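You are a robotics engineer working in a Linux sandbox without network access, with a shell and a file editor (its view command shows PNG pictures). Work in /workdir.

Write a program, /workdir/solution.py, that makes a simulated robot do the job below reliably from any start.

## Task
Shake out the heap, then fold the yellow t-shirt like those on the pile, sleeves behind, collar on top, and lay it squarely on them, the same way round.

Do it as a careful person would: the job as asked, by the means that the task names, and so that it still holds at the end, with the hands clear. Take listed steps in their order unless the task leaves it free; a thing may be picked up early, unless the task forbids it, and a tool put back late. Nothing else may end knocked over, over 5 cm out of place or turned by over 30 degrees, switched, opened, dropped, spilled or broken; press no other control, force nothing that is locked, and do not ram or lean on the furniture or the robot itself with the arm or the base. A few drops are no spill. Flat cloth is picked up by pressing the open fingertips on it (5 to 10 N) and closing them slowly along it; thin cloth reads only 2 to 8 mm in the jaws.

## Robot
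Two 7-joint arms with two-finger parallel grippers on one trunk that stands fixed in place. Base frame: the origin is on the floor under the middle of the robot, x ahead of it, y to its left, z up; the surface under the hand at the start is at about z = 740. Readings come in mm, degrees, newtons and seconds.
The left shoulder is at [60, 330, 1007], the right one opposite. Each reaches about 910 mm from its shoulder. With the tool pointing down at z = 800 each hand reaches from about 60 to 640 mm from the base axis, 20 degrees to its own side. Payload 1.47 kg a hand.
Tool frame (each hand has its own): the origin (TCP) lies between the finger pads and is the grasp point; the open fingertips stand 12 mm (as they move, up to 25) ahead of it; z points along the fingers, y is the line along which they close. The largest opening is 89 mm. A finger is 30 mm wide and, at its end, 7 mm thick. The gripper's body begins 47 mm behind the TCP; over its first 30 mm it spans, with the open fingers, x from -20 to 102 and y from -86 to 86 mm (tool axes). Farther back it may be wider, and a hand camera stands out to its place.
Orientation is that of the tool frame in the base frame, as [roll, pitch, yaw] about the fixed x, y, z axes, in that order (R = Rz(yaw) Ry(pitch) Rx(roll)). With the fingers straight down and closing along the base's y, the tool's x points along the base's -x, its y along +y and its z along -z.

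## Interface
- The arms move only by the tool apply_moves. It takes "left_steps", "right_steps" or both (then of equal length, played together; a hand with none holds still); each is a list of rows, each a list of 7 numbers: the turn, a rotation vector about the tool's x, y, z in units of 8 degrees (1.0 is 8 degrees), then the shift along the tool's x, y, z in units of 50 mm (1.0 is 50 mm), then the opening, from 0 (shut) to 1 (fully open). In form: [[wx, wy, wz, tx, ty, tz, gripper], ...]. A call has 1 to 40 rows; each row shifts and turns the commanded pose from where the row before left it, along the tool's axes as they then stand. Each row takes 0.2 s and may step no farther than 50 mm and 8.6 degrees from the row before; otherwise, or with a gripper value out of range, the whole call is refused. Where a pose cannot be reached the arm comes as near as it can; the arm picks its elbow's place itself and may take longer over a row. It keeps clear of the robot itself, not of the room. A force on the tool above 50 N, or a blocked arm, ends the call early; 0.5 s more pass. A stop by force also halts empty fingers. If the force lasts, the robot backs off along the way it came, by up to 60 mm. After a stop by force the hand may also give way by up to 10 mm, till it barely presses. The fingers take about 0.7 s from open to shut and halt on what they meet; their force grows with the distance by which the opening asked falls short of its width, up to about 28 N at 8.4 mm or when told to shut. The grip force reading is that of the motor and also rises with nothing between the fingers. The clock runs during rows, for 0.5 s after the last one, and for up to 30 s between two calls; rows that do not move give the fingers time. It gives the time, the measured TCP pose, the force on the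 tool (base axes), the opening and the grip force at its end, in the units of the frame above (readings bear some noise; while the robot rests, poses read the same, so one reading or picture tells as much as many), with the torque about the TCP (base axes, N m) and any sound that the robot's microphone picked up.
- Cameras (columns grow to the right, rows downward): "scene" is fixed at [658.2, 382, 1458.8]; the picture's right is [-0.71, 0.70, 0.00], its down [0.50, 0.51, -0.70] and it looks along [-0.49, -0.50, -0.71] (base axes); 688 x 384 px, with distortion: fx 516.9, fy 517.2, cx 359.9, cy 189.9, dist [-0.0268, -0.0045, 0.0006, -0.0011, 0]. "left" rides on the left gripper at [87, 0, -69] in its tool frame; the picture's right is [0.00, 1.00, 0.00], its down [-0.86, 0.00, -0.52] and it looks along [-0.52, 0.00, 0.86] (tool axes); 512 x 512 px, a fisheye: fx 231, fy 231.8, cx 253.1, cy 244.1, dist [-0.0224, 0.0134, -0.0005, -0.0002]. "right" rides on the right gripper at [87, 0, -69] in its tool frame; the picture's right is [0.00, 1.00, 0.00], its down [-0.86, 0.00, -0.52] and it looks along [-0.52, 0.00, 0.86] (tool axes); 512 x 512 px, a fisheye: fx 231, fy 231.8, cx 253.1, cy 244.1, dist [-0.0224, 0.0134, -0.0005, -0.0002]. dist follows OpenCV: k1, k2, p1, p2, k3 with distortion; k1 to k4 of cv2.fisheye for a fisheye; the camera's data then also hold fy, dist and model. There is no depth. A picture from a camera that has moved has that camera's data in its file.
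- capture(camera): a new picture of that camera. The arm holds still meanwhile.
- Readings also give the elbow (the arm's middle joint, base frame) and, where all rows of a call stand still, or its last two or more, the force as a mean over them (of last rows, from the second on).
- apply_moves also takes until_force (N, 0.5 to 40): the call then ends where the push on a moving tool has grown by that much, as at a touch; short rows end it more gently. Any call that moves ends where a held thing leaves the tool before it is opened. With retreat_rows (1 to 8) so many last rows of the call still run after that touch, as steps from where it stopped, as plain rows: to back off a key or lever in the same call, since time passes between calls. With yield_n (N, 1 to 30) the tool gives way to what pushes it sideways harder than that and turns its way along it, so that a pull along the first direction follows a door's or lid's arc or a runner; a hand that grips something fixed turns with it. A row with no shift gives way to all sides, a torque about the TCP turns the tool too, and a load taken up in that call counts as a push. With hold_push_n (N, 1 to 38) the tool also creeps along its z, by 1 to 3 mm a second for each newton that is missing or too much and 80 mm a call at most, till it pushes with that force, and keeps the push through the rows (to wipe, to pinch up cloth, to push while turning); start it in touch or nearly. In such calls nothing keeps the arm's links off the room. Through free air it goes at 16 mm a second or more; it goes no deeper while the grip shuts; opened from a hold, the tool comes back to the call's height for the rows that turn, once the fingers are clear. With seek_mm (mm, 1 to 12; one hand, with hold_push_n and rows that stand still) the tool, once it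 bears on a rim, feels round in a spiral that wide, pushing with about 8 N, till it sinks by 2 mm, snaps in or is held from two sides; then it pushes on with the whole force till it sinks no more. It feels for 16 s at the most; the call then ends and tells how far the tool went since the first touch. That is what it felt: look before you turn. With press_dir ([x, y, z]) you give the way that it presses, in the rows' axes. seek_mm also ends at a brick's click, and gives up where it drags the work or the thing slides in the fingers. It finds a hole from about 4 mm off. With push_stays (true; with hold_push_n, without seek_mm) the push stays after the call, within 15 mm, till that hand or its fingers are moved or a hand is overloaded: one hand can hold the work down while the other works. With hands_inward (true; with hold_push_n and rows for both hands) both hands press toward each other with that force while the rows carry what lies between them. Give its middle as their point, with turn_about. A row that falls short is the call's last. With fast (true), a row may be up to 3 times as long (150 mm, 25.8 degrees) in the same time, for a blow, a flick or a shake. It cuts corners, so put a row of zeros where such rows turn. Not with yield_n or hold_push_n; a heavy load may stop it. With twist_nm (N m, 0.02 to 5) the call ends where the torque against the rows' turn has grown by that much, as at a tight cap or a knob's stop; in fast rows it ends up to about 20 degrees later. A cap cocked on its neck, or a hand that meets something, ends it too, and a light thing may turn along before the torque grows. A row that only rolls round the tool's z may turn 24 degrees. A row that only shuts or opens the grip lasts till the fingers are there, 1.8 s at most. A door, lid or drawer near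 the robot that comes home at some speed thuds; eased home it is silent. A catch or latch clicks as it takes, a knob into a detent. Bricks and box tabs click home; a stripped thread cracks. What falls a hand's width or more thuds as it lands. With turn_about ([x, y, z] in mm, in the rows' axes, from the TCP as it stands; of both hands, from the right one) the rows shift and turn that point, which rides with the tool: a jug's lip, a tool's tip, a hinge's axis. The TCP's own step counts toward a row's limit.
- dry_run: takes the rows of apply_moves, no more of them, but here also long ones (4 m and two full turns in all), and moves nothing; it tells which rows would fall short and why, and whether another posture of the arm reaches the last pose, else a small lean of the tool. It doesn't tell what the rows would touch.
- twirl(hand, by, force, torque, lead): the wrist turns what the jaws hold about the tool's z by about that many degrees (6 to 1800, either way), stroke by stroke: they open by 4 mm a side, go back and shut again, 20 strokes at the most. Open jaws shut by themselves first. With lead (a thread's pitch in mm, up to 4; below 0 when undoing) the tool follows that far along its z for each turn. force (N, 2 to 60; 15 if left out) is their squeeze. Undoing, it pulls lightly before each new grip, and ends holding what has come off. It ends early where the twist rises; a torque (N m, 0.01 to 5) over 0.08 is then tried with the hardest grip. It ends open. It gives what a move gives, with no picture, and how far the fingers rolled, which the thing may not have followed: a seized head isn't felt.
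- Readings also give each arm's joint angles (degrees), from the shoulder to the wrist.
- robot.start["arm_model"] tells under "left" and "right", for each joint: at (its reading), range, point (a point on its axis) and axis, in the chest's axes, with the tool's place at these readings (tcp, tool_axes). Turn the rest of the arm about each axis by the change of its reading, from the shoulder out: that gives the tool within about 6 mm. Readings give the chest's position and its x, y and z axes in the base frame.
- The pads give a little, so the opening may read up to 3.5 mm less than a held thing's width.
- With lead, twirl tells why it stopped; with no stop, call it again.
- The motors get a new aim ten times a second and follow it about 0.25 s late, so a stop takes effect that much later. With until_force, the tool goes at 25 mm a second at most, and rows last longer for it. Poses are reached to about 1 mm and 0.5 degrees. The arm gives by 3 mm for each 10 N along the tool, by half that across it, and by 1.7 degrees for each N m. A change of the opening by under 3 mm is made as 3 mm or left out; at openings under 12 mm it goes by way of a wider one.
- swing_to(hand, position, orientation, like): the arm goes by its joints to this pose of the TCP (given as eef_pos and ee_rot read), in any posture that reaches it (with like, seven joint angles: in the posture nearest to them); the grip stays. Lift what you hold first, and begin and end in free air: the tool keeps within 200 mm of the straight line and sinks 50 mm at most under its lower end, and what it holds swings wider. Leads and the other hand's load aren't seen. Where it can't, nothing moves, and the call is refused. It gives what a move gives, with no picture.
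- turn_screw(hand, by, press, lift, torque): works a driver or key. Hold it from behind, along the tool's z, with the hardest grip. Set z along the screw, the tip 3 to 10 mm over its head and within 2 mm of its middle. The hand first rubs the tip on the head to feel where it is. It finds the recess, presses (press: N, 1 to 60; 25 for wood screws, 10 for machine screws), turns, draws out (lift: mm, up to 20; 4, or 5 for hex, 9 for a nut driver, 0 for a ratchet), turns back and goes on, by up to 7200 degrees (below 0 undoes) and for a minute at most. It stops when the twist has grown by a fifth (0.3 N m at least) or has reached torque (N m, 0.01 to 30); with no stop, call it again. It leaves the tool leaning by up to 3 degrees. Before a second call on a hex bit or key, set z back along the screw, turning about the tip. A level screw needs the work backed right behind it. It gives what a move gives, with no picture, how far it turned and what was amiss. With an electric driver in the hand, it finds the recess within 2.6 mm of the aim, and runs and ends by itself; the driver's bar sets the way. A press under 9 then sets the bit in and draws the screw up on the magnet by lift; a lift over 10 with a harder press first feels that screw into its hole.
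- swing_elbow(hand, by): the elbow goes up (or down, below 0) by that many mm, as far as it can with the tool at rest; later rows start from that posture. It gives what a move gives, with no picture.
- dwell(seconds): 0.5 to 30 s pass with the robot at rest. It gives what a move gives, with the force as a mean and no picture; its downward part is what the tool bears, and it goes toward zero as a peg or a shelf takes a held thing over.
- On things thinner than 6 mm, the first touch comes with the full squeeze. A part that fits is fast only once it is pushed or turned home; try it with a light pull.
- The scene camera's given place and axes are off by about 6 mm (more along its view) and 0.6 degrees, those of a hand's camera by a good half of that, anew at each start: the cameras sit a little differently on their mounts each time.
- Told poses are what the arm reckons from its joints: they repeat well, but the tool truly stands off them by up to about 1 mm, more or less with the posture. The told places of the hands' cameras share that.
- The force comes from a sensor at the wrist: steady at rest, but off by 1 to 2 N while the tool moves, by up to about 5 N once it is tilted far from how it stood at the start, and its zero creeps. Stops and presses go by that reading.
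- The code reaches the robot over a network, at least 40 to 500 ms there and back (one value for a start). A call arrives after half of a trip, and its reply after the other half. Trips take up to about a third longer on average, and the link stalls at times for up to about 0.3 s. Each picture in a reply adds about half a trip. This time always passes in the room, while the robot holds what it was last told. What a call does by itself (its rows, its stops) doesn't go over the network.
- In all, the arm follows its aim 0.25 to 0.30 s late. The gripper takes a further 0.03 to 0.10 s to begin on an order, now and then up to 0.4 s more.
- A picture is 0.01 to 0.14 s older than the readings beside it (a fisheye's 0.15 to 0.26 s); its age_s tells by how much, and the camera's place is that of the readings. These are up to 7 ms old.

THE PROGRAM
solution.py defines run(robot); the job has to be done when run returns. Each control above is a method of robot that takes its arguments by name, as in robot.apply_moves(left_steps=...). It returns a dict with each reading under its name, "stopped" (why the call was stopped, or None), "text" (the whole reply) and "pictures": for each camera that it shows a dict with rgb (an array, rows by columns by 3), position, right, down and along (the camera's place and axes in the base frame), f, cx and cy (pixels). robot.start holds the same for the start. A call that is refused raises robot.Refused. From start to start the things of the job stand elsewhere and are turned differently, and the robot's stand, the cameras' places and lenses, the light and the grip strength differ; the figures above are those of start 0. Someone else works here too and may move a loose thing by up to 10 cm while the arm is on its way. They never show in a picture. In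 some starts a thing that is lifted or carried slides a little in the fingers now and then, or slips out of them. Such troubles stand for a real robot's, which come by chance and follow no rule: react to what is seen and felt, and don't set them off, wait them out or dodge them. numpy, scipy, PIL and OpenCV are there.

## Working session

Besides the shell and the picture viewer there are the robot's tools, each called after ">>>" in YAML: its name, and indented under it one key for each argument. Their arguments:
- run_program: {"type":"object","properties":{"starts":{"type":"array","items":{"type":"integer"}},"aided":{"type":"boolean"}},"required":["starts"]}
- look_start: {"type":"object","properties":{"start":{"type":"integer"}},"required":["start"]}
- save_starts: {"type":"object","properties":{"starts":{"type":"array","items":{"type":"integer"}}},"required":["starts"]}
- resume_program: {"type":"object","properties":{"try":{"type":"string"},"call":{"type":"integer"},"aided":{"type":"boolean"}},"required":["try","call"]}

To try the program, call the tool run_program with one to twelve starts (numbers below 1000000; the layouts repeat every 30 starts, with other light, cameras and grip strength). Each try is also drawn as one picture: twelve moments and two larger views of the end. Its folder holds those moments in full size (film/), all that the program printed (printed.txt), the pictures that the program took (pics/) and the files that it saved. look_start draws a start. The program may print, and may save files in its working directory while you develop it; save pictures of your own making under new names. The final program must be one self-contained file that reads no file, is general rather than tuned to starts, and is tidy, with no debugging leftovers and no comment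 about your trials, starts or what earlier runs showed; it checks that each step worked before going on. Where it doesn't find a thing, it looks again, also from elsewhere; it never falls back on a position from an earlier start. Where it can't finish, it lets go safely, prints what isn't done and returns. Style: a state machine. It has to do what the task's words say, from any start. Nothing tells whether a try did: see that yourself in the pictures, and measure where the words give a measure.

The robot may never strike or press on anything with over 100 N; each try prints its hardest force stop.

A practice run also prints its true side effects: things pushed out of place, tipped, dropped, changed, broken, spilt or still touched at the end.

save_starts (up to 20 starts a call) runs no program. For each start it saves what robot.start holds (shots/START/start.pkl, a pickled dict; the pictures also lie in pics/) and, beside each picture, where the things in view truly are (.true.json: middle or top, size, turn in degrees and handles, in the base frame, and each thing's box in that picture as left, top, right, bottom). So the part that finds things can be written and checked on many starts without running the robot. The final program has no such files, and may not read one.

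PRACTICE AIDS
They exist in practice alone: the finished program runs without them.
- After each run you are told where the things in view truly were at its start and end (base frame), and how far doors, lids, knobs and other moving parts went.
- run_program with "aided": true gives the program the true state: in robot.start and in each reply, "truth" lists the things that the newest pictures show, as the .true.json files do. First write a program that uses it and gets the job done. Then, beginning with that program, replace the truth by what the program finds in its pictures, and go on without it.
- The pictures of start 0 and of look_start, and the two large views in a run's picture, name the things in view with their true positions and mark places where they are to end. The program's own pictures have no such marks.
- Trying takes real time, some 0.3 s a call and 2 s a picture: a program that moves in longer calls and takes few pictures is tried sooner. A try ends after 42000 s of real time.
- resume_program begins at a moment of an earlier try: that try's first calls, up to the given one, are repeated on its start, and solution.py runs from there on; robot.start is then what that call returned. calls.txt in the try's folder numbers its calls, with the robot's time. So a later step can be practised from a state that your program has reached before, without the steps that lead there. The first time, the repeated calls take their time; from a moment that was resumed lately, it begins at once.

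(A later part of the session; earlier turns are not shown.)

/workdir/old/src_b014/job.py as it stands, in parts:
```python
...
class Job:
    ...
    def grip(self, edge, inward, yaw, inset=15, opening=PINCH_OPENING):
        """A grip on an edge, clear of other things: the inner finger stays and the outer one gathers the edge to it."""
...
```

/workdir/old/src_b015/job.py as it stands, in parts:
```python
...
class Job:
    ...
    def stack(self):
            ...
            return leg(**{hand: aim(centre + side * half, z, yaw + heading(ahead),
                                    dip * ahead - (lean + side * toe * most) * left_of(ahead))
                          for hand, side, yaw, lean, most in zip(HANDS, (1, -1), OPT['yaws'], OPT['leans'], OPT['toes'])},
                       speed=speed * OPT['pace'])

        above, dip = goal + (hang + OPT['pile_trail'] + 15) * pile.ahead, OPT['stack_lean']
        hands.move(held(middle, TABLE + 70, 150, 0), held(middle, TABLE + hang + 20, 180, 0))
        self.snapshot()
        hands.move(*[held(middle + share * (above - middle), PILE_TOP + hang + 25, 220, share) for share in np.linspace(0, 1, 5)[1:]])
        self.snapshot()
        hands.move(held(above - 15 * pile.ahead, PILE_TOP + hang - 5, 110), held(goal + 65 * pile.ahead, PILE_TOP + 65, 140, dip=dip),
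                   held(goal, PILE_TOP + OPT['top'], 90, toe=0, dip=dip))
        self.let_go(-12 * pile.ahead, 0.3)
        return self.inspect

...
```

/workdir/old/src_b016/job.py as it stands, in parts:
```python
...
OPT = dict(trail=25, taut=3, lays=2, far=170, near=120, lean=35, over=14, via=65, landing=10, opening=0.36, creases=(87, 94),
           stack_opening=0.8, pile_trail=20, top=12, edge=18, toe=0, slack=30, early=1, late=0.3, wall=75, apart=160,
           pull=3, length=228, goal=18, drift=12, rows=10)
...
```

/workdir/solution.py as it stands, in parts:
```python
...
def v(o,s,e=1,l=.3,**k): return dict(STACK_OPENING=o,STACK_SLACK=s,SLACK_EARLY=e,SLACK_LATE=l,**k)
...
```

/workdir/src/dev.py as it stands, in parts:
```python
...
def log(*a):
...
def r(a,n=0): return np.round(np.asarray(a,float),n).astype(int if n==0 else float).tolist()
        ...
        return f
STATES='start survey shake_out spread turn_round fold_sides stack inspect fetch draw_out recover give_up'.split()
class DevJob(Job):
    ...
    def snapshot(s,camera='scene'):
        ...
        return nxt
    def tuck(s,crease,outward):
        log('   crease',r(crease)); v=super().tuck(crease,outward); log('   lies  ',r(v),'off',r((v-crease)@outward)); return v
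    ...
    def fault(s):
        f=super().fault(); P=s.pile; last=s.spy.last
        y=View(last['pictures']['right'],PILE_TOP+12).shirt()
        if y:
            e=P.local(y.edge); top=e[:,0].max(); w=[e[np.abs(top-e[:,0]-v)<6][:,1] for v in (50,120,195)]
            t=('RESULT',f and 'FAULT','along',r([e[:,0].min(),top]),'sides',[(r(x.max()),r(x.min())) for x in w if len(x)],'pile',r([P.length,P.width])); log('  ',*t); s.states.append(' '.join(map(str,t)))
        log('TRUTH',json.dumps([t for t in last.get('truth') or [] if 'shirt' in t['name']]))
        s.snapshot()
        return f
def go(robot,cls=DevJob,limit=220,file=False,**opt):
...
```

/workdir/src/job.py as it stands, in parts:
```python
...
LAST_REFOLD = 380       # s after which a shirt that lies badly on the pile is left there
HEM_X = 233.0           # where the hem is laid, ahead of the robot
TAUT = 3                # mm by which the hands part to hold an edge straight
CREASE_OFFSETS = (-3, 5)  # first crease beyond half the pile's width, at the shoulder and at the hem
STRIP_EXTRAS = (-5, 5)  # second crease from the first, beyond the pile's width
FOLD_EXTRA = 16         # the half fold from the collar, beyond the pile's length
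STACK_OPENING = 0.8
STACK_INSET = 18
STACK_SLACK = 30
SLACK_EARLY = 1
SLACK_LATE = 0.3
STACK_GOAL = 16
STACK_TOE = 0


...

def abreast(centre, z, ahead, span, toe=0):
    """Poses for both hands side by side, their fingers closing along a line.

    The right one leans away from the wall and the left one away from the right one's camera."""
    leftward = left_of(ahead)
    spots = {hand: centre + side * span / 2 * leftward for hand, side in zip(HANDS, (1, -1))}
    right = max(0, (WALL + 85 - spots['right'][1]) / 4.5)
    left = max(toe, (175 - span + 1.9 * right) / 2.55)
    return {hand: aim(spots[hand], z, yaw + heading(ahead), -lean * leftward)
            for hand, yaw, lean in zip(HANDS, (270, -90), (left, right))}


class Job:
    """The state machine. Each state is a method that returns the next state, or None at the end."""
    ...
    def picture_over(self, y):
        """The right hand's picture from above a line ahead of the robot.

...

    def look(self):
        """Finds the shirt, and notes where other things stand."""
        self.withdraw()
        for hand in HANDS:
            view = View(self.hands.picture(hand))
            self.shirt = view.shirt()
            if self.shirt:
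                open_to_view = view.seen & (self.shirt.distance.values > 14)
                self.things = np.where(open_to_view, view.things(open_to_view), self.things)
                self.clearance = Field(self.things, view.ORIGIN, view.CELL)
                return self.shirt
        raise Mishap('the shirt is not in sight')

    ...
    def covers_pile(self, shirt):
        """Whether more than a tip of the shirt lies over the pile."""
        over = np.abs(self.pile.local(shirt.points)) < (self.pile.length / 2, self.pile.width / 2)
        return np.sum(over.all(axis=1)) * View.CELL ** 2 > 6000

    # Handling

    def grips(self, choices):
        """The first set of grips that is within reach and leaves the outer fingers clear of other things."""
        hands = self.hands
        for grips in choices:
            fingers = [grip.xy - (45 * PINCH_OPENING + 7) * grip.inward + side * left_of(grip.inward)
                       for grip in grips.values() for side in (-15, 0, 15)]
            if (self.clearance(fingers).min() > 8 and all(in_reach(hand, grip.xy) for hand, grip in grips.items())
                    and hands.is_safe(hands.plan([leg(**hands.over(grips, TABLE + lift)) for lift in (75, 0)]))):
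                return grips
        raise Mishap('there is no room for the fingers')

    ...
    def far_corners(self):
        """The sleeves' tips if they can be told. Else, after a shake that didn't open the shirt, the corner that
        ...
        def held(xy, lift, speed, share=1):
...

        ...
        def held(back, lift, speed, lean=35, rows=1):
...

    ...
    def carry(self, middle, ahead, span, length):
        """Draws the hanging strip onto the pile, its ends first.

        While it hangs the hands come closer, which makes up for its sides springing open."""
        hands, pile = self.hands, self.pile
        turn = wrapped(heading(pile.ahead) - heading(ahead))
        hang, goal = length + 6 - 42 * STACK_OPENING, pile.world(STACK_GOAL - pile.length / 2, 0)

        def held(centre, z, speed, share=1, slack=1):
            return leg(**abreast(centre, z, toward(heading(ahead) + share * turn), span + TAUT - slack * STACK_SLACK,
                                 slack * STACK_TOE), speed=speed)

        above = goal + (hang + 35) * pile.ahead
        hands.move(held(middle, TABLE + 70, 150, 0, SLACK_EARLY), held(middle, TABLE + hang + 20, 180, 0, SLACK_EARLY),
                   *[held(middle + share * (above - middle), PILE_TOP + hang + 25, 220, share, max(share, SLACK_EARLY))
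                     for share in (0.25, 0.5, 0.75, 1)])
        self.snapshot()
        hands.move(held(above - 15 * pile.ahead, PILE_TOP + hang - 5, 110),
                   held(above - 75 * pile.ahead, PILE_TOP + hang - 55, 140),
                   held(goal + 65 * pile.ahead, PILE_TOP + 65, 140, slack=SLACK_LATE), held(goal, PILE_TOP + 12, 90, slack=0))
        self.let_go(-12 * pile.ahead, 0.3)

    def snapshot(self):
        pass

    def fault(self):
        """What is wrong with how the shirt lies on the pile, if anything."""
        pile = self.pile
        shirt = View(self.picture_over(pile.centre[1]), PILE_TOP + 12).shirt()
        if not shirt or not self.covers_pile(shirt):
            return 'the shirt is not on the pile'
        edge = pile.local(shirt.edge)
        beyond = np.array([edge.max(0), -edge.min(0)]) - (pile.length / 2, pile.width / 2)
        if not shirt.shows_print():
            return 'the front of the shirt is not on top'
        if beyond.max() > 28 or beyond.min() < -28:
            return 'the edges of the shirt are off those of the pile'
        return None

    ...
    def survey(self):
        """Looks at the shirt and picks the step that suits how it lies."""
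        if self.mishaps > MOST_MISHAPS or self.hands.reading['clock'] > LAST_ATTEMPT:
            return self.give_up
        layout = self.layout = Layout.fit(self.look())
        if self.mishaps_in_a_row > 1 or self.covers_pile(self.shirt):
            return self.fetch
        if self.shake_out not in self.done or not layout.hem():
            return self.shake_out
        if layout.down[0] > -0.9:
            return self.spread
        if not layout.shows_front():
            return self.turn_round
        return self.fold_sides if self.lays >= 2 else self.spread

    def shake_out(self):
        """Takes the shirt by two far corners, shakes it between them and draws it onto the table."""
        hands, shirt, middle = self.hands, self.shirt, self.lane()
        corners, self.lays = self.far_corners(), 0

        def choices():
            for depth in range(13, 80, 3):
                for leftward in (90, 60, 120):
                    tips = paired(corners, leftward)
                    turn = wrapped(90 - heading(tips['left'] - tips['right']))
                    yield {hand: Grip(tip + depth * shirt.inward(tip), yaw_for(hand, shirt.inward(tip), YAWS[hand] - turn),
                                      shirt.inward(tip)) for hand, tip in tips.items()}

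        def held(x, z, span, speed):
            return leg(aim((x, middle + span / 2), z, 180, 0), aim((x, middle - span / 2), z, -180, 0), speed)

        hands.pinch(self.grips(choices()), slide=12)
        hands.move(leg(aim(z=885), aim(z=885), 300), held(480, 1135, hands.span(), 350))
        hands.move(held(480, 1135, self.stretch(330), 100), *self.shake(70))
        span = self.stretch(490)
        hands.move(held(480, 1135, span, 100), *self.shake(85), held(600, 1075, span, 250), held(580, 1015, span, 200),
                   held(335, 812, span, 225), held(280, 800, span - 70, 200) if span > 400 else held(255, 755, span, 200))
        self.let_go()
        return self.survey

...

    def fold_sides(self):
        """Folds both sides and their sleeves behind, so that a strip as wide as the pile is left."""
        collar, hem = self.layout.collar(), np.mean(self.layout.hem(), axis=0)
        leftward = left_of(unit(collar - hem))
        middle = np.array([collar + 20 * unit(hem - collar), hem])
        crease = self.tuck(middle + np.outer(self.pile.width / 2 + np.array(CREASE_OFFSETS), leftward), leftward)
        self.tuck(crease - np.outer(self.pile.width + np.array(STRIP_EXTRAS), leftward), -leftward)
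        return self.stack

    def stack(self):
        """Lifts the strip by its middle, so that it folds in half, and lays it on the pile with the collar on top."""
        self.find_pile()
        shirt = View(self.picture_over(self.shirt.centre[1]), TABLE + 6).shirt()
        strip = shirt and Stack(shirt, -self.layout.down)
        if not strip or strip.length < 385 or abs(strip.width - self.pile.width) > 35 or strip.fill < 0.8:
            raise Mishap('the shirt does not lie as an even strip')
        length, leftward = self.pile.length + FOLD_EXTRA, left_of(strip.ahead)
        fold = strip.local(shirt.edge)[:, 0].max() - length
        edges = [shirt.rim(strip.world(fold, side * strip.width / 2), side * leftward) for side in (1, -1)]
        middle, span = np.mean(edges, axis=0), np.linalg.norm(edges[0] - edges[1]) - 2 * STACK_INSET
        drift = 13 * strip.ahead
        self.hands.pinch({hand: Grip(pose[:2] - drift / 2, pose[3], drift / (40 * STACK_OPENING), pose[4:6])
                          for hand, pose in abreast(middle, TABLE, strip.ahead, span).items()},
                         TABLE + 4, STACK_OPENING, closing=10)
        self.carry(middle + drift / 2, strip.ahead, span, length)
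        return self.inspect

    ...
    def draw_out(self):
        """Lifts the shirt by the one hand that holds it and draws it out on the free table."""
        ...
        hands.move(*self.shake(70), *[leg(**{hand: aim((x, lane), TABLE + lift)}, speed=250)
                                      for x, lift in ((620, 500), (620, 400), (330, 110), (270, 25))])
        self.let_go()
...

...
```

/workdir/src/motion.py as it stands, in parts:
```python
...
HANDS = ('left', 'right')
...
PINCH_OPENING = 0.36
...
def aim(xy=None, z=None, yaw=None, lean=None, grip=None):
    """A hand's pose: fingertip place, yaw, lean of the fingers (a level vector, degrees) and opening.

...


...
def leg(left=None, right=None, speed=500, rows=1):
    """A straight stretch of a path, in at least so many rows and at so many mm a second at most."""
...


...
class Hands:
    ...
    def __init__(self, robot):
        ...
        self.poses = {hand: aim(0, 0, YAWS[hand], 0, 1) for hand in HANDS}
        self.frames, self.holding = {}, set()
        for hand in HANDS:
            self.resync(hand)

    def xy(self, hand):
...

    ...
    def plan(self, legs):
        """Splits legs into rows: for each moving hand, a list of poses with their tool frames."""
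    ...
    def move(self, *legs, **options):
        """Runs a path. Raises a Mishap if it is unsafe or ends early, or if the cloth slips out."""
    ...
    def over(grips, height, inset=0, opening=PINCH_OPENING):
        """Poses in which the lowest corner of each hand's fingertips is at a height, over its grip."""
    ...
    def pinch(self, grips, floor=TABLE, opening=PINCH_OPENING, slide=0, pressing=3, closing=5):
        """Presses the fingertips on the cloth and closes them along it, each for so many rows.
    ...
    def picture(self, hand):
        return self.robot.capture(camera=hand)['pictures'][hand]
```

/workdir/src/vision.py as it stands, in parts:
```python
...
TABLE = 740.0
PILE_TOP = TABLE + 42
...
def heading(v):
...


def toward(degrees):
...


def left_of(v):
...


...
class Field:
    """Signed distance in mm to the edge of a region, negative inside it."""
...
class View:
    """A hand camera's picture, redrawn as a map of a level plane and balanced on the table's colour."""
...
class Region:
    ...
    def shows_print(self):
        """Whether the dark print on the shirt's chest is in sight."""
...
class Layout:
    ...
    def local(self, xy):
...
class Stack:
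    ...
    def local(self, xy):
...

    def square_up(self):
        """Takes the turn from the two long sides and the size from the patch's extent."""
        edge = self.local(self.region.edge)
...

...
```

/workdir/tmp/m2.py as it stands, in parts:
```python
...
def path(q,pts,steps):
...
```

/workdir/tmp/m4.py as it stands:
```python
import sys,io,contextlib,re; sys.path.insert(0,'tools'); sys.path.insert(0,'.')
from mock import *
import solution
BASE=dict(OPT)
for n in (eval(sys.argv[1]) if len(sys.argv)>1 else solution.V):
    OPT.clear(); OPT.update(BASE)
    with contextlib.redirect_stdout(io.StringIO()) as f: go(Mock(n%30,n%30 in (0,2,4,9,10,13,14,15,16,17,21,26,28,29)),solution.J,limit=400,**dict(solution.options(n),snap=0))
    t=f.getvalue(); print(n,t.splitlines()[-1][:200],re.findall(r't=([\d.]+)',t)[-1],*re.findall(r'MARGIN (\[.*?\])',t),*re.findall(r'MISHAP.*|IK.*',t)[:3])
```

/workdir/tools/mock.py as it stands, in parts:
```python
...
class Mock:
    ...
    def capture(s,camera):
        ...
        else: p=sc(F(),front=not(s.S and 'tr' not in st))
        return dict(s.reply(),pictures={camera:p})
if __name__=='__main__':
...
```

```bash
cd /workdir; python - <<'E'
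import re
p='src/job.py'; s=open(p).read()
def rep(a,b,n=1):
    global s
    assert s.count(a)==n,(s.count(a),a); s=s.replace(a,b)
rep('''STRIP_EXTRAS = (-5, 5)  # second crease from the first, beyond the pile's width
FOLD_EXTRA = 16 ''','''STRIP_EXTRAS = (-3, 7)  # second crease from the first, beyond the pile's width
FOLD_EXTRA = 14 ''')
rep('''STACK_SLACK = 30
SLACK_EARLY = 1
SLACK_LATE = 0.3
STACK_GOAL = 16
STACK_TOE = 0
''','''STACK_SLACK = 36
SLACK_LATE = 0.2
STACK_GOAL = 16
''')
rep('def abreast(centre, z, ahead, span, toe=0):','def abreast(centre, z, ahead, span):')
rep('left = max(toe, (175','left = max(0, (175')
rep('''            return leg(**abreast(centre, z, toward(heading(ahead) + share * turn), span + TAUT - slack * STACK_SLACK,
                                 slack * STACK_TOE), speed=speed)
''','''            return leg(**abreast(centre, z, toward(heading(ahead) + share * turn), span + TAUT - slack * STACK_SLACK),
                       speed=speed)
''')
rep('''150, 0, SLACK_EARLY), held(middle, TABLE + hang + 20, 180, 0, SLACK_EARLY),''','''150, 0), held(middle, TABLE + hang + 20, 180, 0),''')
rep('220, share, max(share, SLACK_EARLY))','220, share)')
rep('''        self.snapshot()
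        hands.move(held(above - 15''','''        hands.move(held(above - 15''')
rep('''    def snapshot(self):
        pass

''','')
rep('''                self.clearance = Field(self.things, view.ORIGIN, view.CELL)
''','''                self.clearance = Field(self.things | self.pile.covers(view.xy, 8), view.ORIGIN, view.CELL)
''')
rep('''        over = np.abs(self.pile.local(shirt.points)) < (self.pile.length / 2, self.pile.width / 2)
        return np.sum(over.all(axis=1)) * View.CELL ** 2 > 6000
''','''        return self.pile.covers(shirt.points).sum() * View.CELL ** 2 > 6000
''')
rep('''    def grips(self, choices):
''','''    def grips(self, choices, opening=PINCH_OPENING, slide=0):
''')
rep('''            fingers = [grip.xy - (45 * PINCH_OPENING + 7) * grip.inward + side * left_of(grip.inward)
''','''            fingers = [grip.xy - (45 * opening + 7 + slide) * grip.inward + side * left_of(grip.inward)
''')
rep('''hands.plan([leg(**hands.over(grips, TABLE + lift)) for lift in (75, 0)]))):''','''hands.plan([leg(**hands.over(grips, TABLE + lift, -slide, opening))
                                                  for lift in (75, 0)]))):''')
rep('''        corners, self.lays = self.far_corners(), 0

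        def choices():
            for depth in range(13, 80, 3):
''','''        corners, self.lays = self.far_corners(), 0
        shallowest, opening = (13, PINCH_OPENING) if self.held_by_sleeves else (24, 0.55)

        def choices():
            for depth in range(shallowest, 80, 3):
''')
rep('hands.pinch(self.grips(choices()), slide=12)','hands.pinch(self.grips(choices(), opening, slide=12), opening=opening, slide=12)')
rep('''        shirt = View(self.picture_over(pile.centre[1]), PILE_TOP + 12).shirt()
        if not shirt or not self.covers_pile(shirt):
            return 'the shirt is not on the pile'
        edge = pile.local(shirt.edge)
        beyond = np.array([edge.max(0), -edge.min(0)]) - (pile.length / 2, pile.width / 2)
        if not shirt.shows_print():
            return 'the front of the shirt is not on top'
        if beyond.max() > 28 or beyond.min() < -28:
            return 'the edges of the shirt are off those of the pile'
''','''        shirt = View(self.picture_over(pile.centre[1]), PILE_TOP + 30).shirt()
        if not shirt or not self.covers_pile(shirt):
            return 'the shirt is not on the pile'
        if not shirt.shows_print():
            return 'the front of the shirt is not on top'
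        edge = pile.local(shirt.edge)
        beyond = np.array([edge.max(0), -edge.min(0)]) - (pile.length / 2 + 6, pile.width / 2 + 4)
        if np.abs(beyond).max() > TOLERANCE:
            return 'the edges of the shirt are off those of the pile'
        if np.abs(beyond.sum(axis=0)).max() > TOLERANCE:
            return 'the shirt is not folded to the size of the pile'
''')
rep('''HEM_X = 233.0 ''','''TOLERANCE = 25          # mm by which the folded shirt may differ from the pile
HEM_X = 233.0 ''')
rep('''        return self.fold_sides if self.lays >= 2 else self.spread
''','''        if self.lays < 2:
            return self.spread
        return self.fold_sides if self.true_up in self.done else self.true_up
''')
rep('''    def fold_sides(self):
''','''    def true_up(self):
        """Finds by how much each hand's camera misplaces the flat shirt. Turned half round, a camera errs the other way."""
        hands, first = self.hands, self.shirt
        hands.move(leg(left=aim(hands.xy('left') + (150, 0), yaw=0)))
        turned = View(hands.picture('left')).shirt()
        second = View(self.picture_over(first.centre[1])).shirt()
        if all(shirt and abs(shirt.area / first.area - 1) < 0.06 and np.linalg.norm(shirt.centre - first.centre) < 30
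               for shirt in (turned, second)):
            for hand, shirt in zip(HANDS, (first, second)):
                hands.camera_errors[hand][:2] = shirt.centre - (first.centre + turned.centre) / 2
        return self.survey

    def fold_sides(self):
''')
rep('''        shirt = View(self.picture_over(self.shirt.centre[1]), TABLE + 6).shirt()
''','''        shirt = View(self.picture_over(self.shirt.centre[1]), TABLE + 6).shirt()
''')
rep('''for x, lift in ((620, 500), (620, 400), (330, 110), (270, 25))])''','''for x, lift in ((680, 510), (240, 25))])''')
open(p,'w').write(s)
p='src/motion.py'; s=open(p).read()
rep('''        self.frames, self.holding = {}, set()
''','''        self.frames, self.holding = {}, set()
        self.camera_errors = {hand: np.zeros(3) for hand in HANDS}
''')
rep('''        return self.robot.capture(camera=hand)['pictures'][hand]
''','''        picture = self.robot.capture(camera=hand)['pictures'][hand]
        return dict(picture, position=picture['position'] - self.camera_errors[hand])
''')
open(p,'w').write(s)
p='src/vision.py'; s=open(p).read()
rep('''    def square_up(self):
''','''    def covers(self, xy, margin=0):
        return np.all(np.abs(self.local(xy)) < (self.length / 2 + margin, self.width / 2 + margin), axis=-1)

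    def square_up(self):
''')
open(p,'w').write(s)
p='src/dev.py'; s=open(p).read()
rep("turn_round fold_sides","turn_round true_up fold_sides")
rep("PILE_TOP+12).shirt()","PILE_TOP+30).shirt()")
rep("y=View(last['pictures']['right'],","y=View(dict(last['pictures']['right'],position=last['pictures']['right']['position']-s.hands.camera_errors['right']),")
rep('''    def tuck(s,''','''    def true_up(s):
        nxt=Job.true_up(s); log('   camera',{h:r(v[:2],1) for h,v in s.hands.camera_errors.items()}); return nxt
    def tuck(s,''')
open(p,'w').write(s)
p='tools/mock.py'; s=open(p).read()
rep("pictures={camera:p})","pictures={camera:p and {'position':np.zeros(3),**p}})")
open(p,'w').write(s)
E
python tools/mock.py 1 "snap=0" | cut -c1-200 | sed -n '28,70p'
```

```text
20 ap32 t=46.8 l[265,217,777] F[0] g3.5|r[262,-67,777] F[0] g3.5 e0 j[23,-2,30] m[56,114]  
21 ap4 t=48.4 l[236,215,790] F[0] g19.6|r[232,-67,791] F[0] g19.6 e0 j[27,-9,32] m[52,108]  
== survey
22 ap6 t=50.4 l[390,110,1160] F[0] g32.0|r[420,-200,1125] F[0] g32.0 e0 j[-3,-19,18] m[51,61]  
23 sw0 t=52.2 l[390,110,1160] F[0] g32.0|r[420,-200,1125] F[0] g32.0 e0 j[-3,-19,18]   
24 cap left
   fit 1663 area 1447 [653, 75, 90] front True hem 318 [[10, 10, 10, 10], [10, 10, 10, 10]]
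== spread
25 ap7 t=54.4 l[251,215,773] F[0] g32.0|r[249,-67,771] F[0] g32.0 e0 j[23,-3,32] m[48,75]  
26 ap8 t=56.8 l[264,215,769] F[0] g3.5|r[263,-67,767] F[0] g3.5 e0 j[22,0,31] m[53,123]  
27 ap10 t=59.6 l[441,243,1255] F[0] g3.5|r[438,-44,1255] F[0] g3.5 e0 j[20,11,22] m[54,75]  
28 ap32 t=66.8 l[265,218,777] F[0] g3.5|r[262,-68,777] F[0] g3.5 e0 j[22,-3,31] m[58,114]  
29 ap4 t=68.4 l[236,216,790] F[0] g19.6|r[232,-68,791] F[0] g19.6 e0 j[26,-10,32] m[54,108]  
== survey
30 ap6 t=70.4 l[390,110,1160] F[0] g32.0|r[420,-200,1125] F[0] g32.0 e0 j[-4,-19,19] m[52,61]  
31 cap left
   fit 1663 area 1447 [653, 75, 90] front True hem 318 [[10, 10, 10, 10], [10, 10, 10, 10]]
== true_up
32 ap8 t=72.8 l[540,110,1160] F[0] g32.0|r[420,-200,1125] F[0] g32.0 e0 j[-4,-19,19] m[143,105]  
33 cap left
34 ap8 t=75.2 l[390,365,1160] F[0] g32.0|r[420,75,1125] F[0] g32.0 e0 j[17,19,41] m[133,105]  
35 cap right
   camera {'left': [0.0, 0.0], 'right': [0.0, 0.0]}
== survey
36 ap3 t=76.6 l[390,110,1160] F[0] g32.0|r[420,-200,1125] F[0] g32.0 e0 j[-5,-19,20] m[174,108]  
37 sw0 t=78.4 l[390,110,1160] F[0] g32.0|r[420,-200,1125] F[0] g32.0 e0 j[-5,-19,20]   
38 cap left
   fit 1663 area 1447 [653, 75, 90] front True hem 318 [[10, 10, 10, 10], [10, 10, 10, 10]]
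== fold_sides
   crease [[631, 167], [236, 173]]
39 ap8 t=80.8 l[609,167,771] F[0] g32.0|r[253,173,771] F[0] g32.0 e0 j[32,37,40] m[59,108]  
40 ap8 t=83.2 l[609,153,767] F[0] g3.5|r[253,158,767] F[0] g3.5 e0 j[30,36,40] m[94,216]  
41 ap18 t=87.6 l[611,181,770] F[0] g3.5|r[251,186,770] F[0] g3.5 e0 j[58,66,34] m[55,175]  
42 ap3 t=89.0 l[611,203,784] F[0] g19.6|r[251,207,785] F[0] g19.6 e0 j[59,65,34] m[73,342]  
43 ap6 t=91.0 l[390,110,1160] F[0] g32.0|r[420,-200,1125] F[0] g32.0 e0 j[0,-18,16] m[42,100]  
44 sw0 t=92.8 l[390,110,1160] F[0] g32.0|r[420,-200,1125] F[0] g32.0 e0 j[0,-18,16]   
45 cap left
   lies   [[630, 164], [234, 165]] off [-3, -8]
   crease [[631, -21], [235, -30]]
46 ap7 t=95.0 l[253,-29,771] F[0] g32.0|r[609,-21,771] F[0] g32.0 e0 j[15,46,19] m[103,100]  
47 ap8 t=97.4 l[253,-15,767] F[0] g3.5|r[609,-7,767] F[0] g3.5 e0 j[17,48,18] m[150,166]  
48 ap18 t=101.8 l[251,-43,770] F[0] g3.5|r[611,-35,770] F[0] g3.5 e0 j[-15,49,41] m[112,55]  
49 ap3 t=103.2 l[251,-65,784] F[0] g19.6|r[611,-57,784] F[0] g19.6 e0 j[-18,47,42] m[136,43]  
```

```bash
cd /workdir; cat > solution.py <<'E'
import sys; sys.path.insert(0,'/workdir/src')
from dev import *
V={n:{} for n in (60,62,64,69,70,73,77,81,86,84,87)}; V[83]=dict(jumble=1,fails=6)
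class J(DevJob):
    def survey(s):
        nxt=super().survey()
        if OPT.get('jumble') and 'fet' not in s.states: return s.fetch
        return nxt
def options(n): return V.get(n,{})
def run(robot):
    go(robot,J,limit=205,file=True,**options(int(os.getcwd().split('start')[-1])))
E
python tmp/m4.py; for n in 1 2; do python tmp/m7.py $n 6 | tail -7 | cut -c1-220; done
```

```text
60 beg so spr tr spr tu fs sta ins RESULT None along [-111, 113] sides [(93, -93), (92, -93), (93, -93)] pile [223, 187] 147.8
62 beg so spr tr spr tu fs sta ins RESULT None along [-111, 113] sides [(93, -93), (93, -92), (92, -92)] pile [222, 188] 147.8
64 beg so spr tr spr tu fs sta ins RESULT None along [-111, 113] sides [(92, -92), (92, -93), (92, -93)] pile [223, 187] 147.0
69 beg so spr tr spr tu fs sta ins RESULT None along [-111, 113] sides [(92, -92), (93, -92), (92, -93)] pile [222, 187] 146.8
70 beg so spr tr spr tu fs sta ins RESULT None along [-111, 113] sides [(93, -92), (93, -93), (92, -93)] pile [223, 188] 147.6
73 beg so spr tr spr tu fs sta ins RESULT None along [-111, 113] sides [(92, -92), (92, -92), (93, -92)] pile [223, 187] 147.0
77 beg so spr tr spr tu fs sta ins RESULT None along [-110, 112] sides [(93, -92), (93, -92), (92, -93)] pile [221, 187] 147.8
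81 beg so spr tr spr tu fs sta ins RESULT None along [-110, 113] sides [(93, -93), (92, -93), (92, -92)] pile [222, 187] 147.8
86 beg so spr tr spr tu fs sta ins RESULT None along [-111, 113] sides [(92, -93), (93, -92), (92, -92)] pile [223, 187] 147.6
84 beg so spr spr tu fs sta ins RESULT None along [-111, 113] sides [(92, -91), (92, -92), (92, -92)] pile [223, 186] 129.8
87 beg so spr spr tu fs sta ins RESULT None along [-111, 112] sides [(92, -92), (92, -92), (92, -92)] pile [222, 187] 129.8
83 beg fet do so spr spr tu fs sta ins RESULT None along [-111, 113] sides [(93, -92), (93, -93), (93, -93)] pile [223, 188] 149.2
[471, -118] [556, 101] beg so TIME [ 4 98] j7 [-134, 15] [34, 54]
[356, -61] [647, 92] beg so TIME [77 91] j7 [-134, 15] [34, 125]
[497, 264] [257, 97] beg so TIME [43 82] j7 [-134, 15] [34, 139]
[598, 125] [349, 231] beg so TIME [26 87] j7 [-134, -14] [91, 43]
[320, 215] [320, -95] beg so TIME [74 98] j7 [-134, 15] [34, 60]
[438, -12] [243, 148] beg so TIME [19 92] j7 [-134, -4] [92, 45]
[350, -2] [582, -90] beg so TIME [ 4 87] j7 [-134, -28] [132, 44]
[263, -12] [516, 112] beg so TIME [34 72] j7 [-134, 15] [34, 145]
[614, 203] [374, 267] beg so !the arms have no room ! TIME [ 1 98] j7 [-134, -27] [81, 15] [-39, 266] rows [8, 0] of 8
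[284, -43] [611, 162] beg so TIME [130  88] j7 [-134, 15] [34, 131]
[282, -113] [535, 66] beg so TIME [66 87] j7 [-134, 15] [34, 112]
[287, -121] [590, -87] beg so TIME [30 81] j7 [-134, 15] [34, 131]
```

>>> run_program:
  starts: [60,62,64,69,70,73,77,81,86,84,87,83]
  aided: true

```text
start 60: the program ran to its end; ended at 209 s after 77 calls; force stops 0; side effects: none; picture: runs/018_start60/film.png
truly, at the start (base frame, mm): yellow t-shirt middle [390.0, 58.0, 772.0], its own corners (two of the hem, then the upper outer ends) [[469.0, 62.0, 741.0], [397.0, 54.0, 741.0], [341.0, 156.0, 741.0], [445.0, -19.0, 741.0]], the middle of its top edge [306.0, 80.0, 745.0], 21% lying open; folded green t-shirt middle [387.0, -350.0, 771.0], turned -78.0 degrees; bamboo tray middle [373.0, 487.0, 751.0], turned -90.0 degrees; folded blue t-shirt middle [398.0, -338.0, 750.0], turned -81.0 degrees; stone caddy middle [625.0, 357.0, 751.0], turned -90.0 degrees
truly, at the end (base frame, mm): yellow t-shirt middle [460.0, 74.0, 745.0], its own corners (two of the hem, then the upper outer ends) [[235.0, 235.0, 742.0], [245.0, -62.0, 759.0], [584.0, -86.0, 755.0], [536.0, 254.0, 748.0]], the middle of its top edge [658.0, 68.0, 742.0], 92% lying open; folded green t-shirt middle [387.0, -350.0, 771.0], turned -78.0 degrees; folded blue t-shirt middle [398.0, -338.0, 750.0], turned -81.0 degrees; red towel middle [629.0, -296.0, 765.0], its own corners [[577.0, -316.0, 744.0], [630.0, -410.0, 743.0], [625.0, -278.0, 816.0], [676.0, -129.0, 741.0]], 20% lying open
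beg so spr tr so so spr tr spr tu TIME

start 62: the program ran to its end; ended at 166 s after 76 calls; force stops 0; side effects: none; picture: runs/018_start62/film.png
truly, at the start (base frame, mm): yellow t-shirt middle [390.0, 58.0, 772.0], its own corners (two of the hem, then the upper outer ends) [[469.0, 63.0, 741.0], [397.0, 54.0, 741.0], [341.0, 156.0, 741.0], [445.0, -19.0, 741.0]], the middle of its top edge [306.0, 80.0, 745.0], 21% lying open; red towel middle [630.0, -296.0, 765.0], its own corners [[577.0, -316.0, 744.0], [630.0, -410.0, 743.0], [625.0, -278.0, 816.0], [676.0, -128.0, 741.0]], 20% lying open; bamboo tray middle [373.0, 487.0, 751.0], turned -90.0 degrees; stone caddy middle [624.0, 357.0, 751.0], turned -90.0 degrees; folded green t-shirt middle [371.0, -393.0, 771.0], turned -84.0 degrees; folded blue t-shirt middle [383.0, -384.0, 750.0], turned -87.0 degrees; green soap bar middle [578.0, 497.0, 754.0], turned -82.0 degrees
truly, at the end (base frame, mm): yellow t-shirt middle [348.0, -400.0, 795.0], its own corners (two of the hem, then the upper outer ends) [[427.0, -316.0, 789.0], [410.0, -442.0, 798.0], [398.0, -379.0, 807.0], [383.0, -411.0, 798.0]], the middle of its top edge [461.0, -384.0, 783.0], 30% lying open; folded green t-shirt middle [366.0, -393.0, 771.0], turned -84.0 degrees; folded blue t-shirt middle [378.0, -385.0, 750.0], turned -87.0 degrees; red towel middle [630.0, -296.0, 765.0], its own corners [[577.0, -316.0, 744.0], [630.0, -410.0, 743.0], [625.0, -278.0, 816.0], [676.0, -128.0, 741.0]], 20% lying open
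The shirt lies folded on the pile.
beg so spr tr spr tu fs sta ins RESULT None along [-115, 113] sides [(91, -105), (89, -104), (83, -94)] pile [219, 185]

start 64: the program ran to its end; ended at 171 s after 79 calls; force stops 0; side effects: none; picture: runs/018_start64/film.png
truly, at the start (base frame, mm): yellow t-shirt middle [390.0, 58.0, 772.0], its own corners (two of the hem, then the upper outer ends) [[469.0, 63.0, 741.0], [397.0, 54.0, 741.0], [341.0, 156.0, 741.0], [445.0, -19.0, 741.0]], the middle of its top edge [306.0, 80.0, 745.0], 21% lying open; folded green t-shirt middle [389.0, -229.0, 771.0], turned -71.0 degrees; folded blue t-shirt middle [397.0, -220.0, 750.0], turned -74.0 degrees; red towel middle [630.0, -296.0, 765.0], its own corners [[577.0, -316.0, 744.0], [630.0, -410.0, 743.0], [625.0, -278.0, 816.0], [676.0, -128.0, 741.0]], 20% lying open; bamboo tray middle [373.0, 487.0, 751.0], turned -90.0 degrees; stone caddy middle [624.0, 357.0, 751.0], turned -90.0 degrees
truly, at the end (base frame, mm): yellow t-shirt middle [365.0, -235.0, 797.0], its own corners (two of the hem, then the upper outer ends) [[402.0, -180.0, 788.0], [438.0, -266.0, 799.0], [403.0, -193.0, 812.0], [396.0, -221.0, 802.0]], the middle of its top edge [473.0, -190.0, 783.0], 30% lying open; folded green t-shirt middle [385.0, -230.0, 771.0], turned -71.0 degrees; folded blue t-shirt middle [394.0, -220.0, 750.0], turned -73.0 degrees; red towel middle [630.0, -296.0, 765.0], its own corners [[577.0, -316.0, 744.0], [630.0, -410.0, 743.0], [625.0, -278.0, 816.0], [676.0, -128.0, 741.0]], 20% lying open
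truly, parts that move: brown starter box lid flap turns from 90 (shut) to 0 (open) degrees: 0 at the start, 0 to 0 on the way, 0 at the end
The shirt lies folded on the pile.
beg so spr tr spr tu fs sta ins RESULT None along [-119, 112] sides [(96, -97), (100, -95), (89, -93)] pile [221, 184]

start 69: the program ran to its end; ended at 207 s after 77 calls; force stops 0; side effects: none; picture: runs/018_start69/film.png
truly, at the start (base frame, mm): yellow t-shirt middle [390.0, 58.0, 772.0], its own corners (two of the hem, then the upper outer ends) [[469.0, 62.0, 741.0], [397.0, 54.0, 741.0], [341.0, 156.0, 741.0], [445.0, -19.0, 741.0]], the middle of its top edge [306.0, 80.0, 745.0], 21% lying open; folded green t-shirt middle [385.0, -246.0, 771.0], turned -77.0 degrees; folded blue t-shirt middle [396.0, -233.0, 750.0], turned -80.0 degrees; red towel middle [629.0, -296.0, 765.0], its own corners [[577.0, -316.0, 744.0], [630.0, -410.0, 743.0], [625.0, -278.0, 816.0], [676.0, -129.0, 741.0]], 20% lying open; stone caddy middle [625.0, 357.0, 751.0], turned -90.0 degrees; bamboo tray middle [373.0, 487.0, 751.0], turned -90.0 degrees
truly, at the end (base frame, mm): yellow t-shirt middle [472.0, 93.0, 745.0], its own corners (two of the hem, then the upper outer ends) [[249.0, 259.0, 752.0], [243.0, -45.0, 756.0], [596.0, -47.0, 756.0], [567.0, 255.0, 741.0]], the middle of its top edge [667.0, 80.0, 742.0], 92% lying open; folded blue t-shirt middle [396.0, -233.0, 750.0], turned -80.0 degrees; folded green t-shirt middle [385.0, -246.0, 771.0], turned -77.0 degrees; bamboo tray middle [373.0, 487.0, 751.0], turned -90.0 degrees; stone caddy middle [625.0, 357.0, 751.0], turned -90.0 degrees; green soap bar middle [578.0, 497.0, 754.0], turned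 -82.0 degrees
truly, parts that move: brown starter box lid flap turns from 90 (shut) to 0 (open) degrees: 0 at the start, 0 to 0 on the way, 0 at the end
beg so spr tr so so spr tr spr TIME

start 70: the program ran to its end; ended at 173 s after 76 calls; force stops 0; side effects: none; picture: runs/018_start70/film.png
truly, at the start (base frame, mm): yellow t-shirt middle [390.0, 58.0, 772.0], its own corners (two of the hem, then the upper outer ends) [[469.0, 62.0, 741.0], [397.0, 54.0, 741.0], [341.0, 156.0, 741.0], [445.0, -19.0, 741.0]], the middle of its top edge [306.0, 80.0, 745.0], 21% lying open; red towel middle [629.0, -296.0, 765.0], its own corners [[577.0, -316.0, 744.0], [630.0, -410.0, 743.0], [625.0, -278.0, 816.0], [676.0, -129.0, 741.0]], 20% lying open; stone caddy middle [625.0, 357.0, 751.0], turned -90.0 degrees; folded green t-shirt middle [360.0, -394.0, 771.0], turned -93.0 degrees; bamboo tray middle [373.0, 487.0, 751.0], turned -90.0 degrees; folded blue t-shirt middle [370.0, -393.0, 750.0], turned -95.0 degrees; green soap bar middle [578.0, 497.0, 754.0], turned -82.0 degrees
truly, at the end (base frame, mm): yellow t-shirt middle [347.0, -401.0, 795.0], its own corners (two of the hem, then the upper outer ends) [[408.0, -389.0, 783.0], [407.0, -461.0, 793.0], [422.0, -392.0, 793.0], [388.0, -426.0, 787.0]], the middle of its top edge [469.0, -405.0, 783.0], 31% lying open; folded green t-shirt middle [357.0, -393.0, 771.0], turned -92.0 degrees; folded blue t-shirt middle [368.0, -393.0, 750.0], turned -95.0 degrees; red towel middle [629.0, -296.0, 765.0], its own corners [[577.0, -316.0, 744.0], [630.0, -410.0, 743.0], [625.0, -278.0, 816.0], [676.0, -129.0, 741.0]], 20% lying open
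The shirt lies folded on the pile.
beg so spr tr spr tu fs sta ins RESULT None along [-110, 124] sides [(89, -109), (86, -103), (80, -94)] pile [217, 181]

start 73: the program ran to its end; ended at 212 s after 77 calls; force stops 0; side effects: kid tee is still touched; picture: runs/018_start73/film.png
truly, at the start (base frame, mm): yellow t-shirt middle [390.0, 58.0, 772.0], its own corners (two of the hem, then the upper outer ends) [[469.0, 62.0, 741.0], [397.0, 54.0, 741.0], [341.0, 156.0, 741.0], [445.0, -19.0, 741.0]], the middle of its top edge [306.0, 80.0, 745.0], 21% lying open; folded green t-shirt middle [397.0, -243.0, 771.0], turned -120.0 degrees; folded blue t-shirt middle [405.0, -240.0, 750.0], turned -122.0 degrees; red towel middle [629.0, -296.0, 765.0], its own corners [[577.0, -316.0, 744.0], [630.0, -410.0, 743.0], [625.0, -278.0, 816.0], [676.0, -129.0, 741.0]], 20% lying open; stone caddy middle [625.0, 357.0, 751.0], turned -90.0 degrees; bamboo tray middle [373.0, 487.0, 751.0], turned -90.0 degrees; green soap bar middle [578.0, 497.0, 754.0], turned -82.0 degrees
truly, at the end (base frame, mm): yellow t-shirt middle [444.0, 100.0, 747.0], its own corners (two of the hem, then the upper outer ends) [[263.0, 259.0, 772.0], [262.0, -45.0, 757.0], [575.0, -54.0, 763.0], [504.0, 241.0, 741.0]], the middle of its top edge [635.0, 105.0, 742.0], 76% lying open; folded green t-shirt middle [397.0, -243.0, 771.0], turned -120.0 degrees; folded blue t-shirt middle [405.0, -240.0, 750.0], turned -122.0 degrees; bamboo tray middle [373.0, 487.0, 751.0], turned -90.0 degrees; stone caddy middle [625.0, 357.0, 751.0], turned -90.0 degrees; green soap bar middle [578.0, 497.0, 754.0], turned -82.0 degrees
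turn_round: the arms have no room for a move
beg so spr tr !the arms have no room ! rec do so so spr tr spr TIME

start 77: the program ran to its end; ended at 178 s after 76 calls; force stops 0; side effects: none; picture: runs/018_start77/film.png
truly, at the start (base frame, mm): yellow t-shirt middle [390.0, 58.0, 772.0], its own corners (two of the hem, then the upper outer ends) [[469.0, 63.0, 741.0], [397.0, 54.0, 741.0], [341.0, 156.0, 741.0], [445.0, -19.0, 741.0]], the middle of its top edge [306.0, 80.0, 745.0], 21% lying open; stone caddy middle [624.0, 357.0, 751.0], turned -90.0 degrees; bamboo tray middle [373.0, 487.0, 751.0], turned -90.0 degrees; green soap bar middle [578.0, 497.0, 754.0], turned -82.0 degrees; wooden pot brush middle [663.0, 492.0, 774.0], turned -90.0 degrees; steel pourer middle [728.0, 437.0, 761.0], turned -90.0 degrees; folded green t-shirt middle [371.0, -333.0, 771.0], turned -69.0 degrees; sink stopper middle [583.0, 587.0, 757.0], turned -90.0 degrees; amber soap bottle middle [668.0, 577.0, 787.0], turned -90.0 degrees; folded blue t-shirt middle [379.0, -325.0, 750.0], turned -71.0 degrees
truly, at the end (base frame, mm): yellow t-shirt middle [354.0, -340.0, 796.0], its own corners (two of the hem, then the upper outer ends) [[399.0, -277.0, 795.0], [417.0, -365.0, 794.0], [415.0, -298.0, 799.0], [415.0, -346.0, 789.0]], the middle of its top edge [465.0, -296.0, 783.0], 29% lying open; folded green t-shirt middle [367.0, -334.0, 771.0], turned -69.0 degrees; folded blue t-shirt middle [376.0, -326.0, 750.0], turned -71.0 degrees; red towel middle [630.0, -296.0, 764.0], its own corners [[577.0, -316.0, 744.0], [630.0, -410.0, 743.0], [639.0, -284.0, 825.0], [676.0, -128.0, 741.0]], 20% lying open
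The shirt lies folded on the pile.
beg so spr tr spr tu fs sta ins RESULT None along [-114, 116] sides [(90, -103), (87, -96), (82, -90)] pile [220, 183]

start 81: the program ran to its end; ended at 173 s after 75 calls; force stops 0; side effects: none; picture: runs/018_start81/film.png
truly, at the start (base frame, mm): yellow t-shirt middle [390.0, 58.0, 772.0], its own corners (two of the hem, then the upper outer ends) [[469.0, 63.0, 741.0], [397.0, 54.0, 741.0], [341.0, 156.0, 741.0], [445.0, -19.0, 741.0]], the middle of its top edge [306.0, 80.0, 745.0], 21% lying open; folded green t-shirt middle [393.0, -357.0, 771.0], turned -68.0 degrees; folded blue t-shirt middle [401.0, -349.0, 750.0], turned -71.0 degrees; red towel middle [630.0, -296.0, 765.0], its own corners [[577.0, -316.0, 744.0], [630.0, -410.0, 743.0], [625.0, -278.0, 816.0], [676.0, -128.0, 741.0]], 20% lying open; bamboo tray middle [373.0, 487.0, 751.0], turned -90.0 degrees; stone caddy middle [624.0, 357.0, 751.0], turned -90.0 degrees
truly, at the end (base frame, mm): yellow t-shirt middle [372.0, -370.0, 798.0], its own corners (two of the hem, then the upper outer ends) [[409.0, -317.0, 783.0], [456.0, -415.0, 789.0], [412.0, -330.0, 807.0], [426.0, -370.0, 785.0]], the middle of its top edge [493.0, -335.0, 783.0], 30% lying open; folded green t-shirt middle [389.0, -359.0, 771.0], turned -69.0 degrees; folded blue t-shirt middle [398.0, -350.0, 750.0], turned -71.0 degrees; red towel middle [630.0, -296.0, 764.0], its own corners [[577.0, -316.0, 744.0], [630.0, -410.0, 743.0], [638.0, -286.0, 825.0], [677.0, -128.0, 741.0]], 20% lying open
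The shirt lies folded on the pile.
beg so spr tr spr tu fs sta ins RESULT None along [-119, 113] sides [(84, -106), (88, -99), (86, -89)] pile [220, 184]

start 86: the program ran to its end; ended at 180 s after 78 calls; force stops 0; side effects: none; picture: runs/018_start86/film.png
truly, at the start (base frame, mm): yellow t-shirt middle [390.0, 58.0, 772.0], its own corners (two of the hem, then the upper outer ends) [[469.0, 63.0, 741.0], [397.0, 54.0, 741.0], [341.0, 156.0, 741.0], [445.0, -19.0, 741.0]], the middle of its top edge [306.0, 80.0, 745.0], 21% lying open; folded green t-shirt middle [364.0, -285.0, 771.0], turned -112.0 degrees; folded blue t-shirt middle [373.0, -281.0, 750.0], turned -115.0 degrees; bamboo tray middle [373.0, 487.0, 751.0], turned -90.0 degrees; stone caddy middle [624.0, 357.0, 751.0], turned -90.0 degrees; red towel middle [630.0, -296.0, 765.0], its own corners [[577.0, -316.0, 744.0], [630.0, -410.0, 743.0], [625.0, -278.0, 816.0], [676.0, -128.0, 741.0]], 20% lying open; green soap bar middle [578.0, 497.0, 754.0], turned -82.0 degrees; wooden pot brush middle [663.0, 492.0, 774.0], turned -90.0 degrees
truly, at the end (base frame, mm): yellow t-shirt middle [347.0, -278.0, 796.0], its own corners (two of the hem, then the upper outer ends) [[434.0, -261.0, 788.0], [383.0, -339.0, 789.0], [403.0, -280.0, 802.0], [387.0, -310.0, 783.0]], the middle of its top edge [467.0, -325.0, 781.0], 31% lying open; folded green t-shirt middle [359.0, -283.0, 771.0], turned -112.0 degrees; folded blue t-shirt middle [369.0, -279.0, 750.0], turned -115.0 degrees; red towel middle [630.0, -296.0, 765.0], its own corners [[577.0, -316.0, 744.0], [630.0, -410.0, 743.0], [625.0, -278.0, 816.0], [676.0, -128.0, 741.0]], 20% lying open
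truly, parts that move: brown starter box lid flap turns from 90 (shut) to 0 (open) degrees: 0 at the start, 0 to 0 on the way, 0 at the end
The shirt lies folded on the pile.
beg so spr tr spr tu fs sta ins RESULT None along [-122, 126] sides [(97, -93), (92, -94), (87, -90)] pile [217, 180]

start 84: the program ran to its end; ended at 161 s after 66 calls; force stops 0; side effects: none; picture: runs/018_start84/film.png
truly, at the start (base frame, mm): yellow t-shirt middle [396.0, 76.0, 772.0], its own corners (two of the hem, then the upper outer ends) [[317.0, 72.0, 741.0], [389.0, 80.0, 741.0], [445.0, -22.0, 741.0], [341.0, 153.0, 741.0]], the middle of its top edge [480.0, 54.0, 745.0], 21% lying open; folded green t-shirt middle [398.0, -311.0, 771.0], turned -108.0 degrees; folded blue t-shirt middle [408.0, -309.0, 750.0], turned -110.0 degrees; red towel middle [630.0, -296.0, 765.0], its own corners [[577.0, -316.0, 744.0], [630.0, -410.0, 743.0], [625.0, -278.0, 816.0], [676.0, -128.0, 741.0]], 20% lying open; bamboo tray middle [373.0, 487.0, 751.0], turned -90.0 degrees; stone caddy middle [624.0, 357.0, 751.0], turned -90.0 degrees; green soap bar middle [578.0, 497.0, 754.0], turned -82.0 degrees
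truly, at the end (base frame, mm): yellow t-shirt middle [382.0, -313.0, 797.0], its own corners (two of the hem, then the upper outer ends) [[460.0, -293.0, 783.0], [411.0, -361.0, 800.0], [450.0, -332.0, 795.0], [434.0, -337.0, 783.0]], the middle of its top edge [501.0, -339.0, 783.0], 32% lying open; folded green t-shirt middle [395.0, -310.0, 771.0], turned -108.0 degrees; folded blue t-shirt middle [405.0, -309.0, 750.0], turned -110.0 degrees; red towel middle [630.0, -296.0, 764.0], its own corners [[577.0, -316.0, 744.0], [630.0, -410.0, 743.0], [638.0, -286.0, 824.0], [677.0, -128.0, 741.0]], 20% lying open
The shirt lies folded on the pile.
beg so spr spr tu fs sta ins RESULT None along [-112, 120] sides [(101, -108), (94, -104), (85, -92)] pile [218, 180]

start 87: the program ran to its end; ended at 153 s after 67 calls; force stops 0; side effects: none; picture: runs/018_start87/film.png
truly, at the start (base frame, mm): yellow t-shirt middle [396.0, 76.0, 772.0], its own corners (two of the hem, then the upper outer ends) [[317.0, 72.0, 741.0], [389.0, 80.0, 741.0], [445.0, -22.0, 741.0], [341.0, 153.0, 741.0]], the middle of its top edge [480.0, 54.0, 745.0], 21% lying open; folded green t-shirt middle [343.0, -223.0, 771.0], turned -101.0 degrees; folded blue t-shirt middle [353.0, -225.0, 750.0], turned -104.0 degrees; red towel middle [630.0, -296.0, 765.0], its own corners [[577.0, -316.0, 744.0], [630.0, -410.0, 743.0], [625.0, -278.0, 816.0], [676.0, -128.0, 741.0]], 20% lying open; bamboo tray middle [373.0, 487.0, 751.0], turned -90.0 degrees; stone caddy middle [624.0, 357.0, 751.0], turned -90.0 degrees
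truly, at the end (base frame, mm): yellow t-shirt middle [332.0, -223.0, 795.0], its own corners (two of the hem, then the upper outer ends) [[409.0, -215.0, 791.0], [389.0, -275.0, 793.0], [409.0, -205.0, 800.0], [366.0, -251.0, 791.0]], the middle of its top edge [454.0, -245.0, 782.0], 31% lying open; folded green t-shirt middle [342.0, -223.0, 771.0], turned -101.0 degrees; folded blue t-shirt middle [352.0, -225.0, 750.0], turned -103.0 degrees; red towel middle [630.0, -296.0, 765.0], its own corners [[577.0, -316.0, 744.0], [630.0, -410.0, 743.0], [625.0, -278.0, 816.0], [676.0, -128.0, 741.0]], 20% lying open
truly, parts that move: brown starter box lid flap turns from 90 (shut) to 0 (open) degrees: 0 at the start, 0 to 0 on the way, 0 at the end
The shirt lies folded on the pile.
beg so spr spr tu fs sta ins RESULT None along [-110, 126] sides [(91, -94), (88, -92), (80, -86)] pile [213, 176]

start 83: the program ran to its end; ended at 210 s after 87 calls; force stops 0; side effects: kid tee is still touched; picture: runs/018_start83/film.png
truly, at the start (base frame, mm): yellow t-shirt middle [396.0, 76.0, 772.0], its own corners (two of the hem, then the upper outer ends) [[317.0, 72.0, 741.0], [389.0, 80.0, 741.0], [445.0, -22.0, 741.0], [341.0, 153.0, 741.0]], the middle of its top edge [480.0, 54.0, 745.0], 21% lying open; folded green t-shirt middle [384.0, -230.0, 771.0], turned -86.0 degrees; folded blue t-shirt middle [396.0, -224.0, 750.0], turned -88.0 degrees; stone caddy middle [624.0, 357.0, 751.0], turned -90.0 degrees; bamboo tray middle [373.0, 487.0, 751.0], turned -90.0 degrees
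truly, at the end (base frame, mm): yellow t-shirt middle [532.0, -219.0, 929.0], its own corners (two of the hem, then the upper outer ends) [[522.0, -188.0, 838.0], [534.0, -260.0, 831.0], [540.0, -189.0, 864.0], [516.0, -248.0, 870.0]], the middle of its top edge [578.0, -220.0, 813.0], 10% lying open; red towel middle [630.0, -296.0, 765.0], its own corners [[577.0, -316.0, 744.0], [630.0, -410.0, 743.0], [625.0, -278.0, 816.0], [676.0, -128.0, 741.0]], 20% lying open; folded green t-shirt middle [384.0, -230.0, 771.0], turned -86.0 degrees; folded blue t-shirt middle [396.0, -224.0, 750.0], turned -88.0 degrees
truly, parts that move: brown starter box lid flap turns from 90 (shut) to 0 (open) degrees: 0 at the start, 0 to 0 on the way, 0 at the end
beg fet do so so spr tr spr tu fs sta TIME
```

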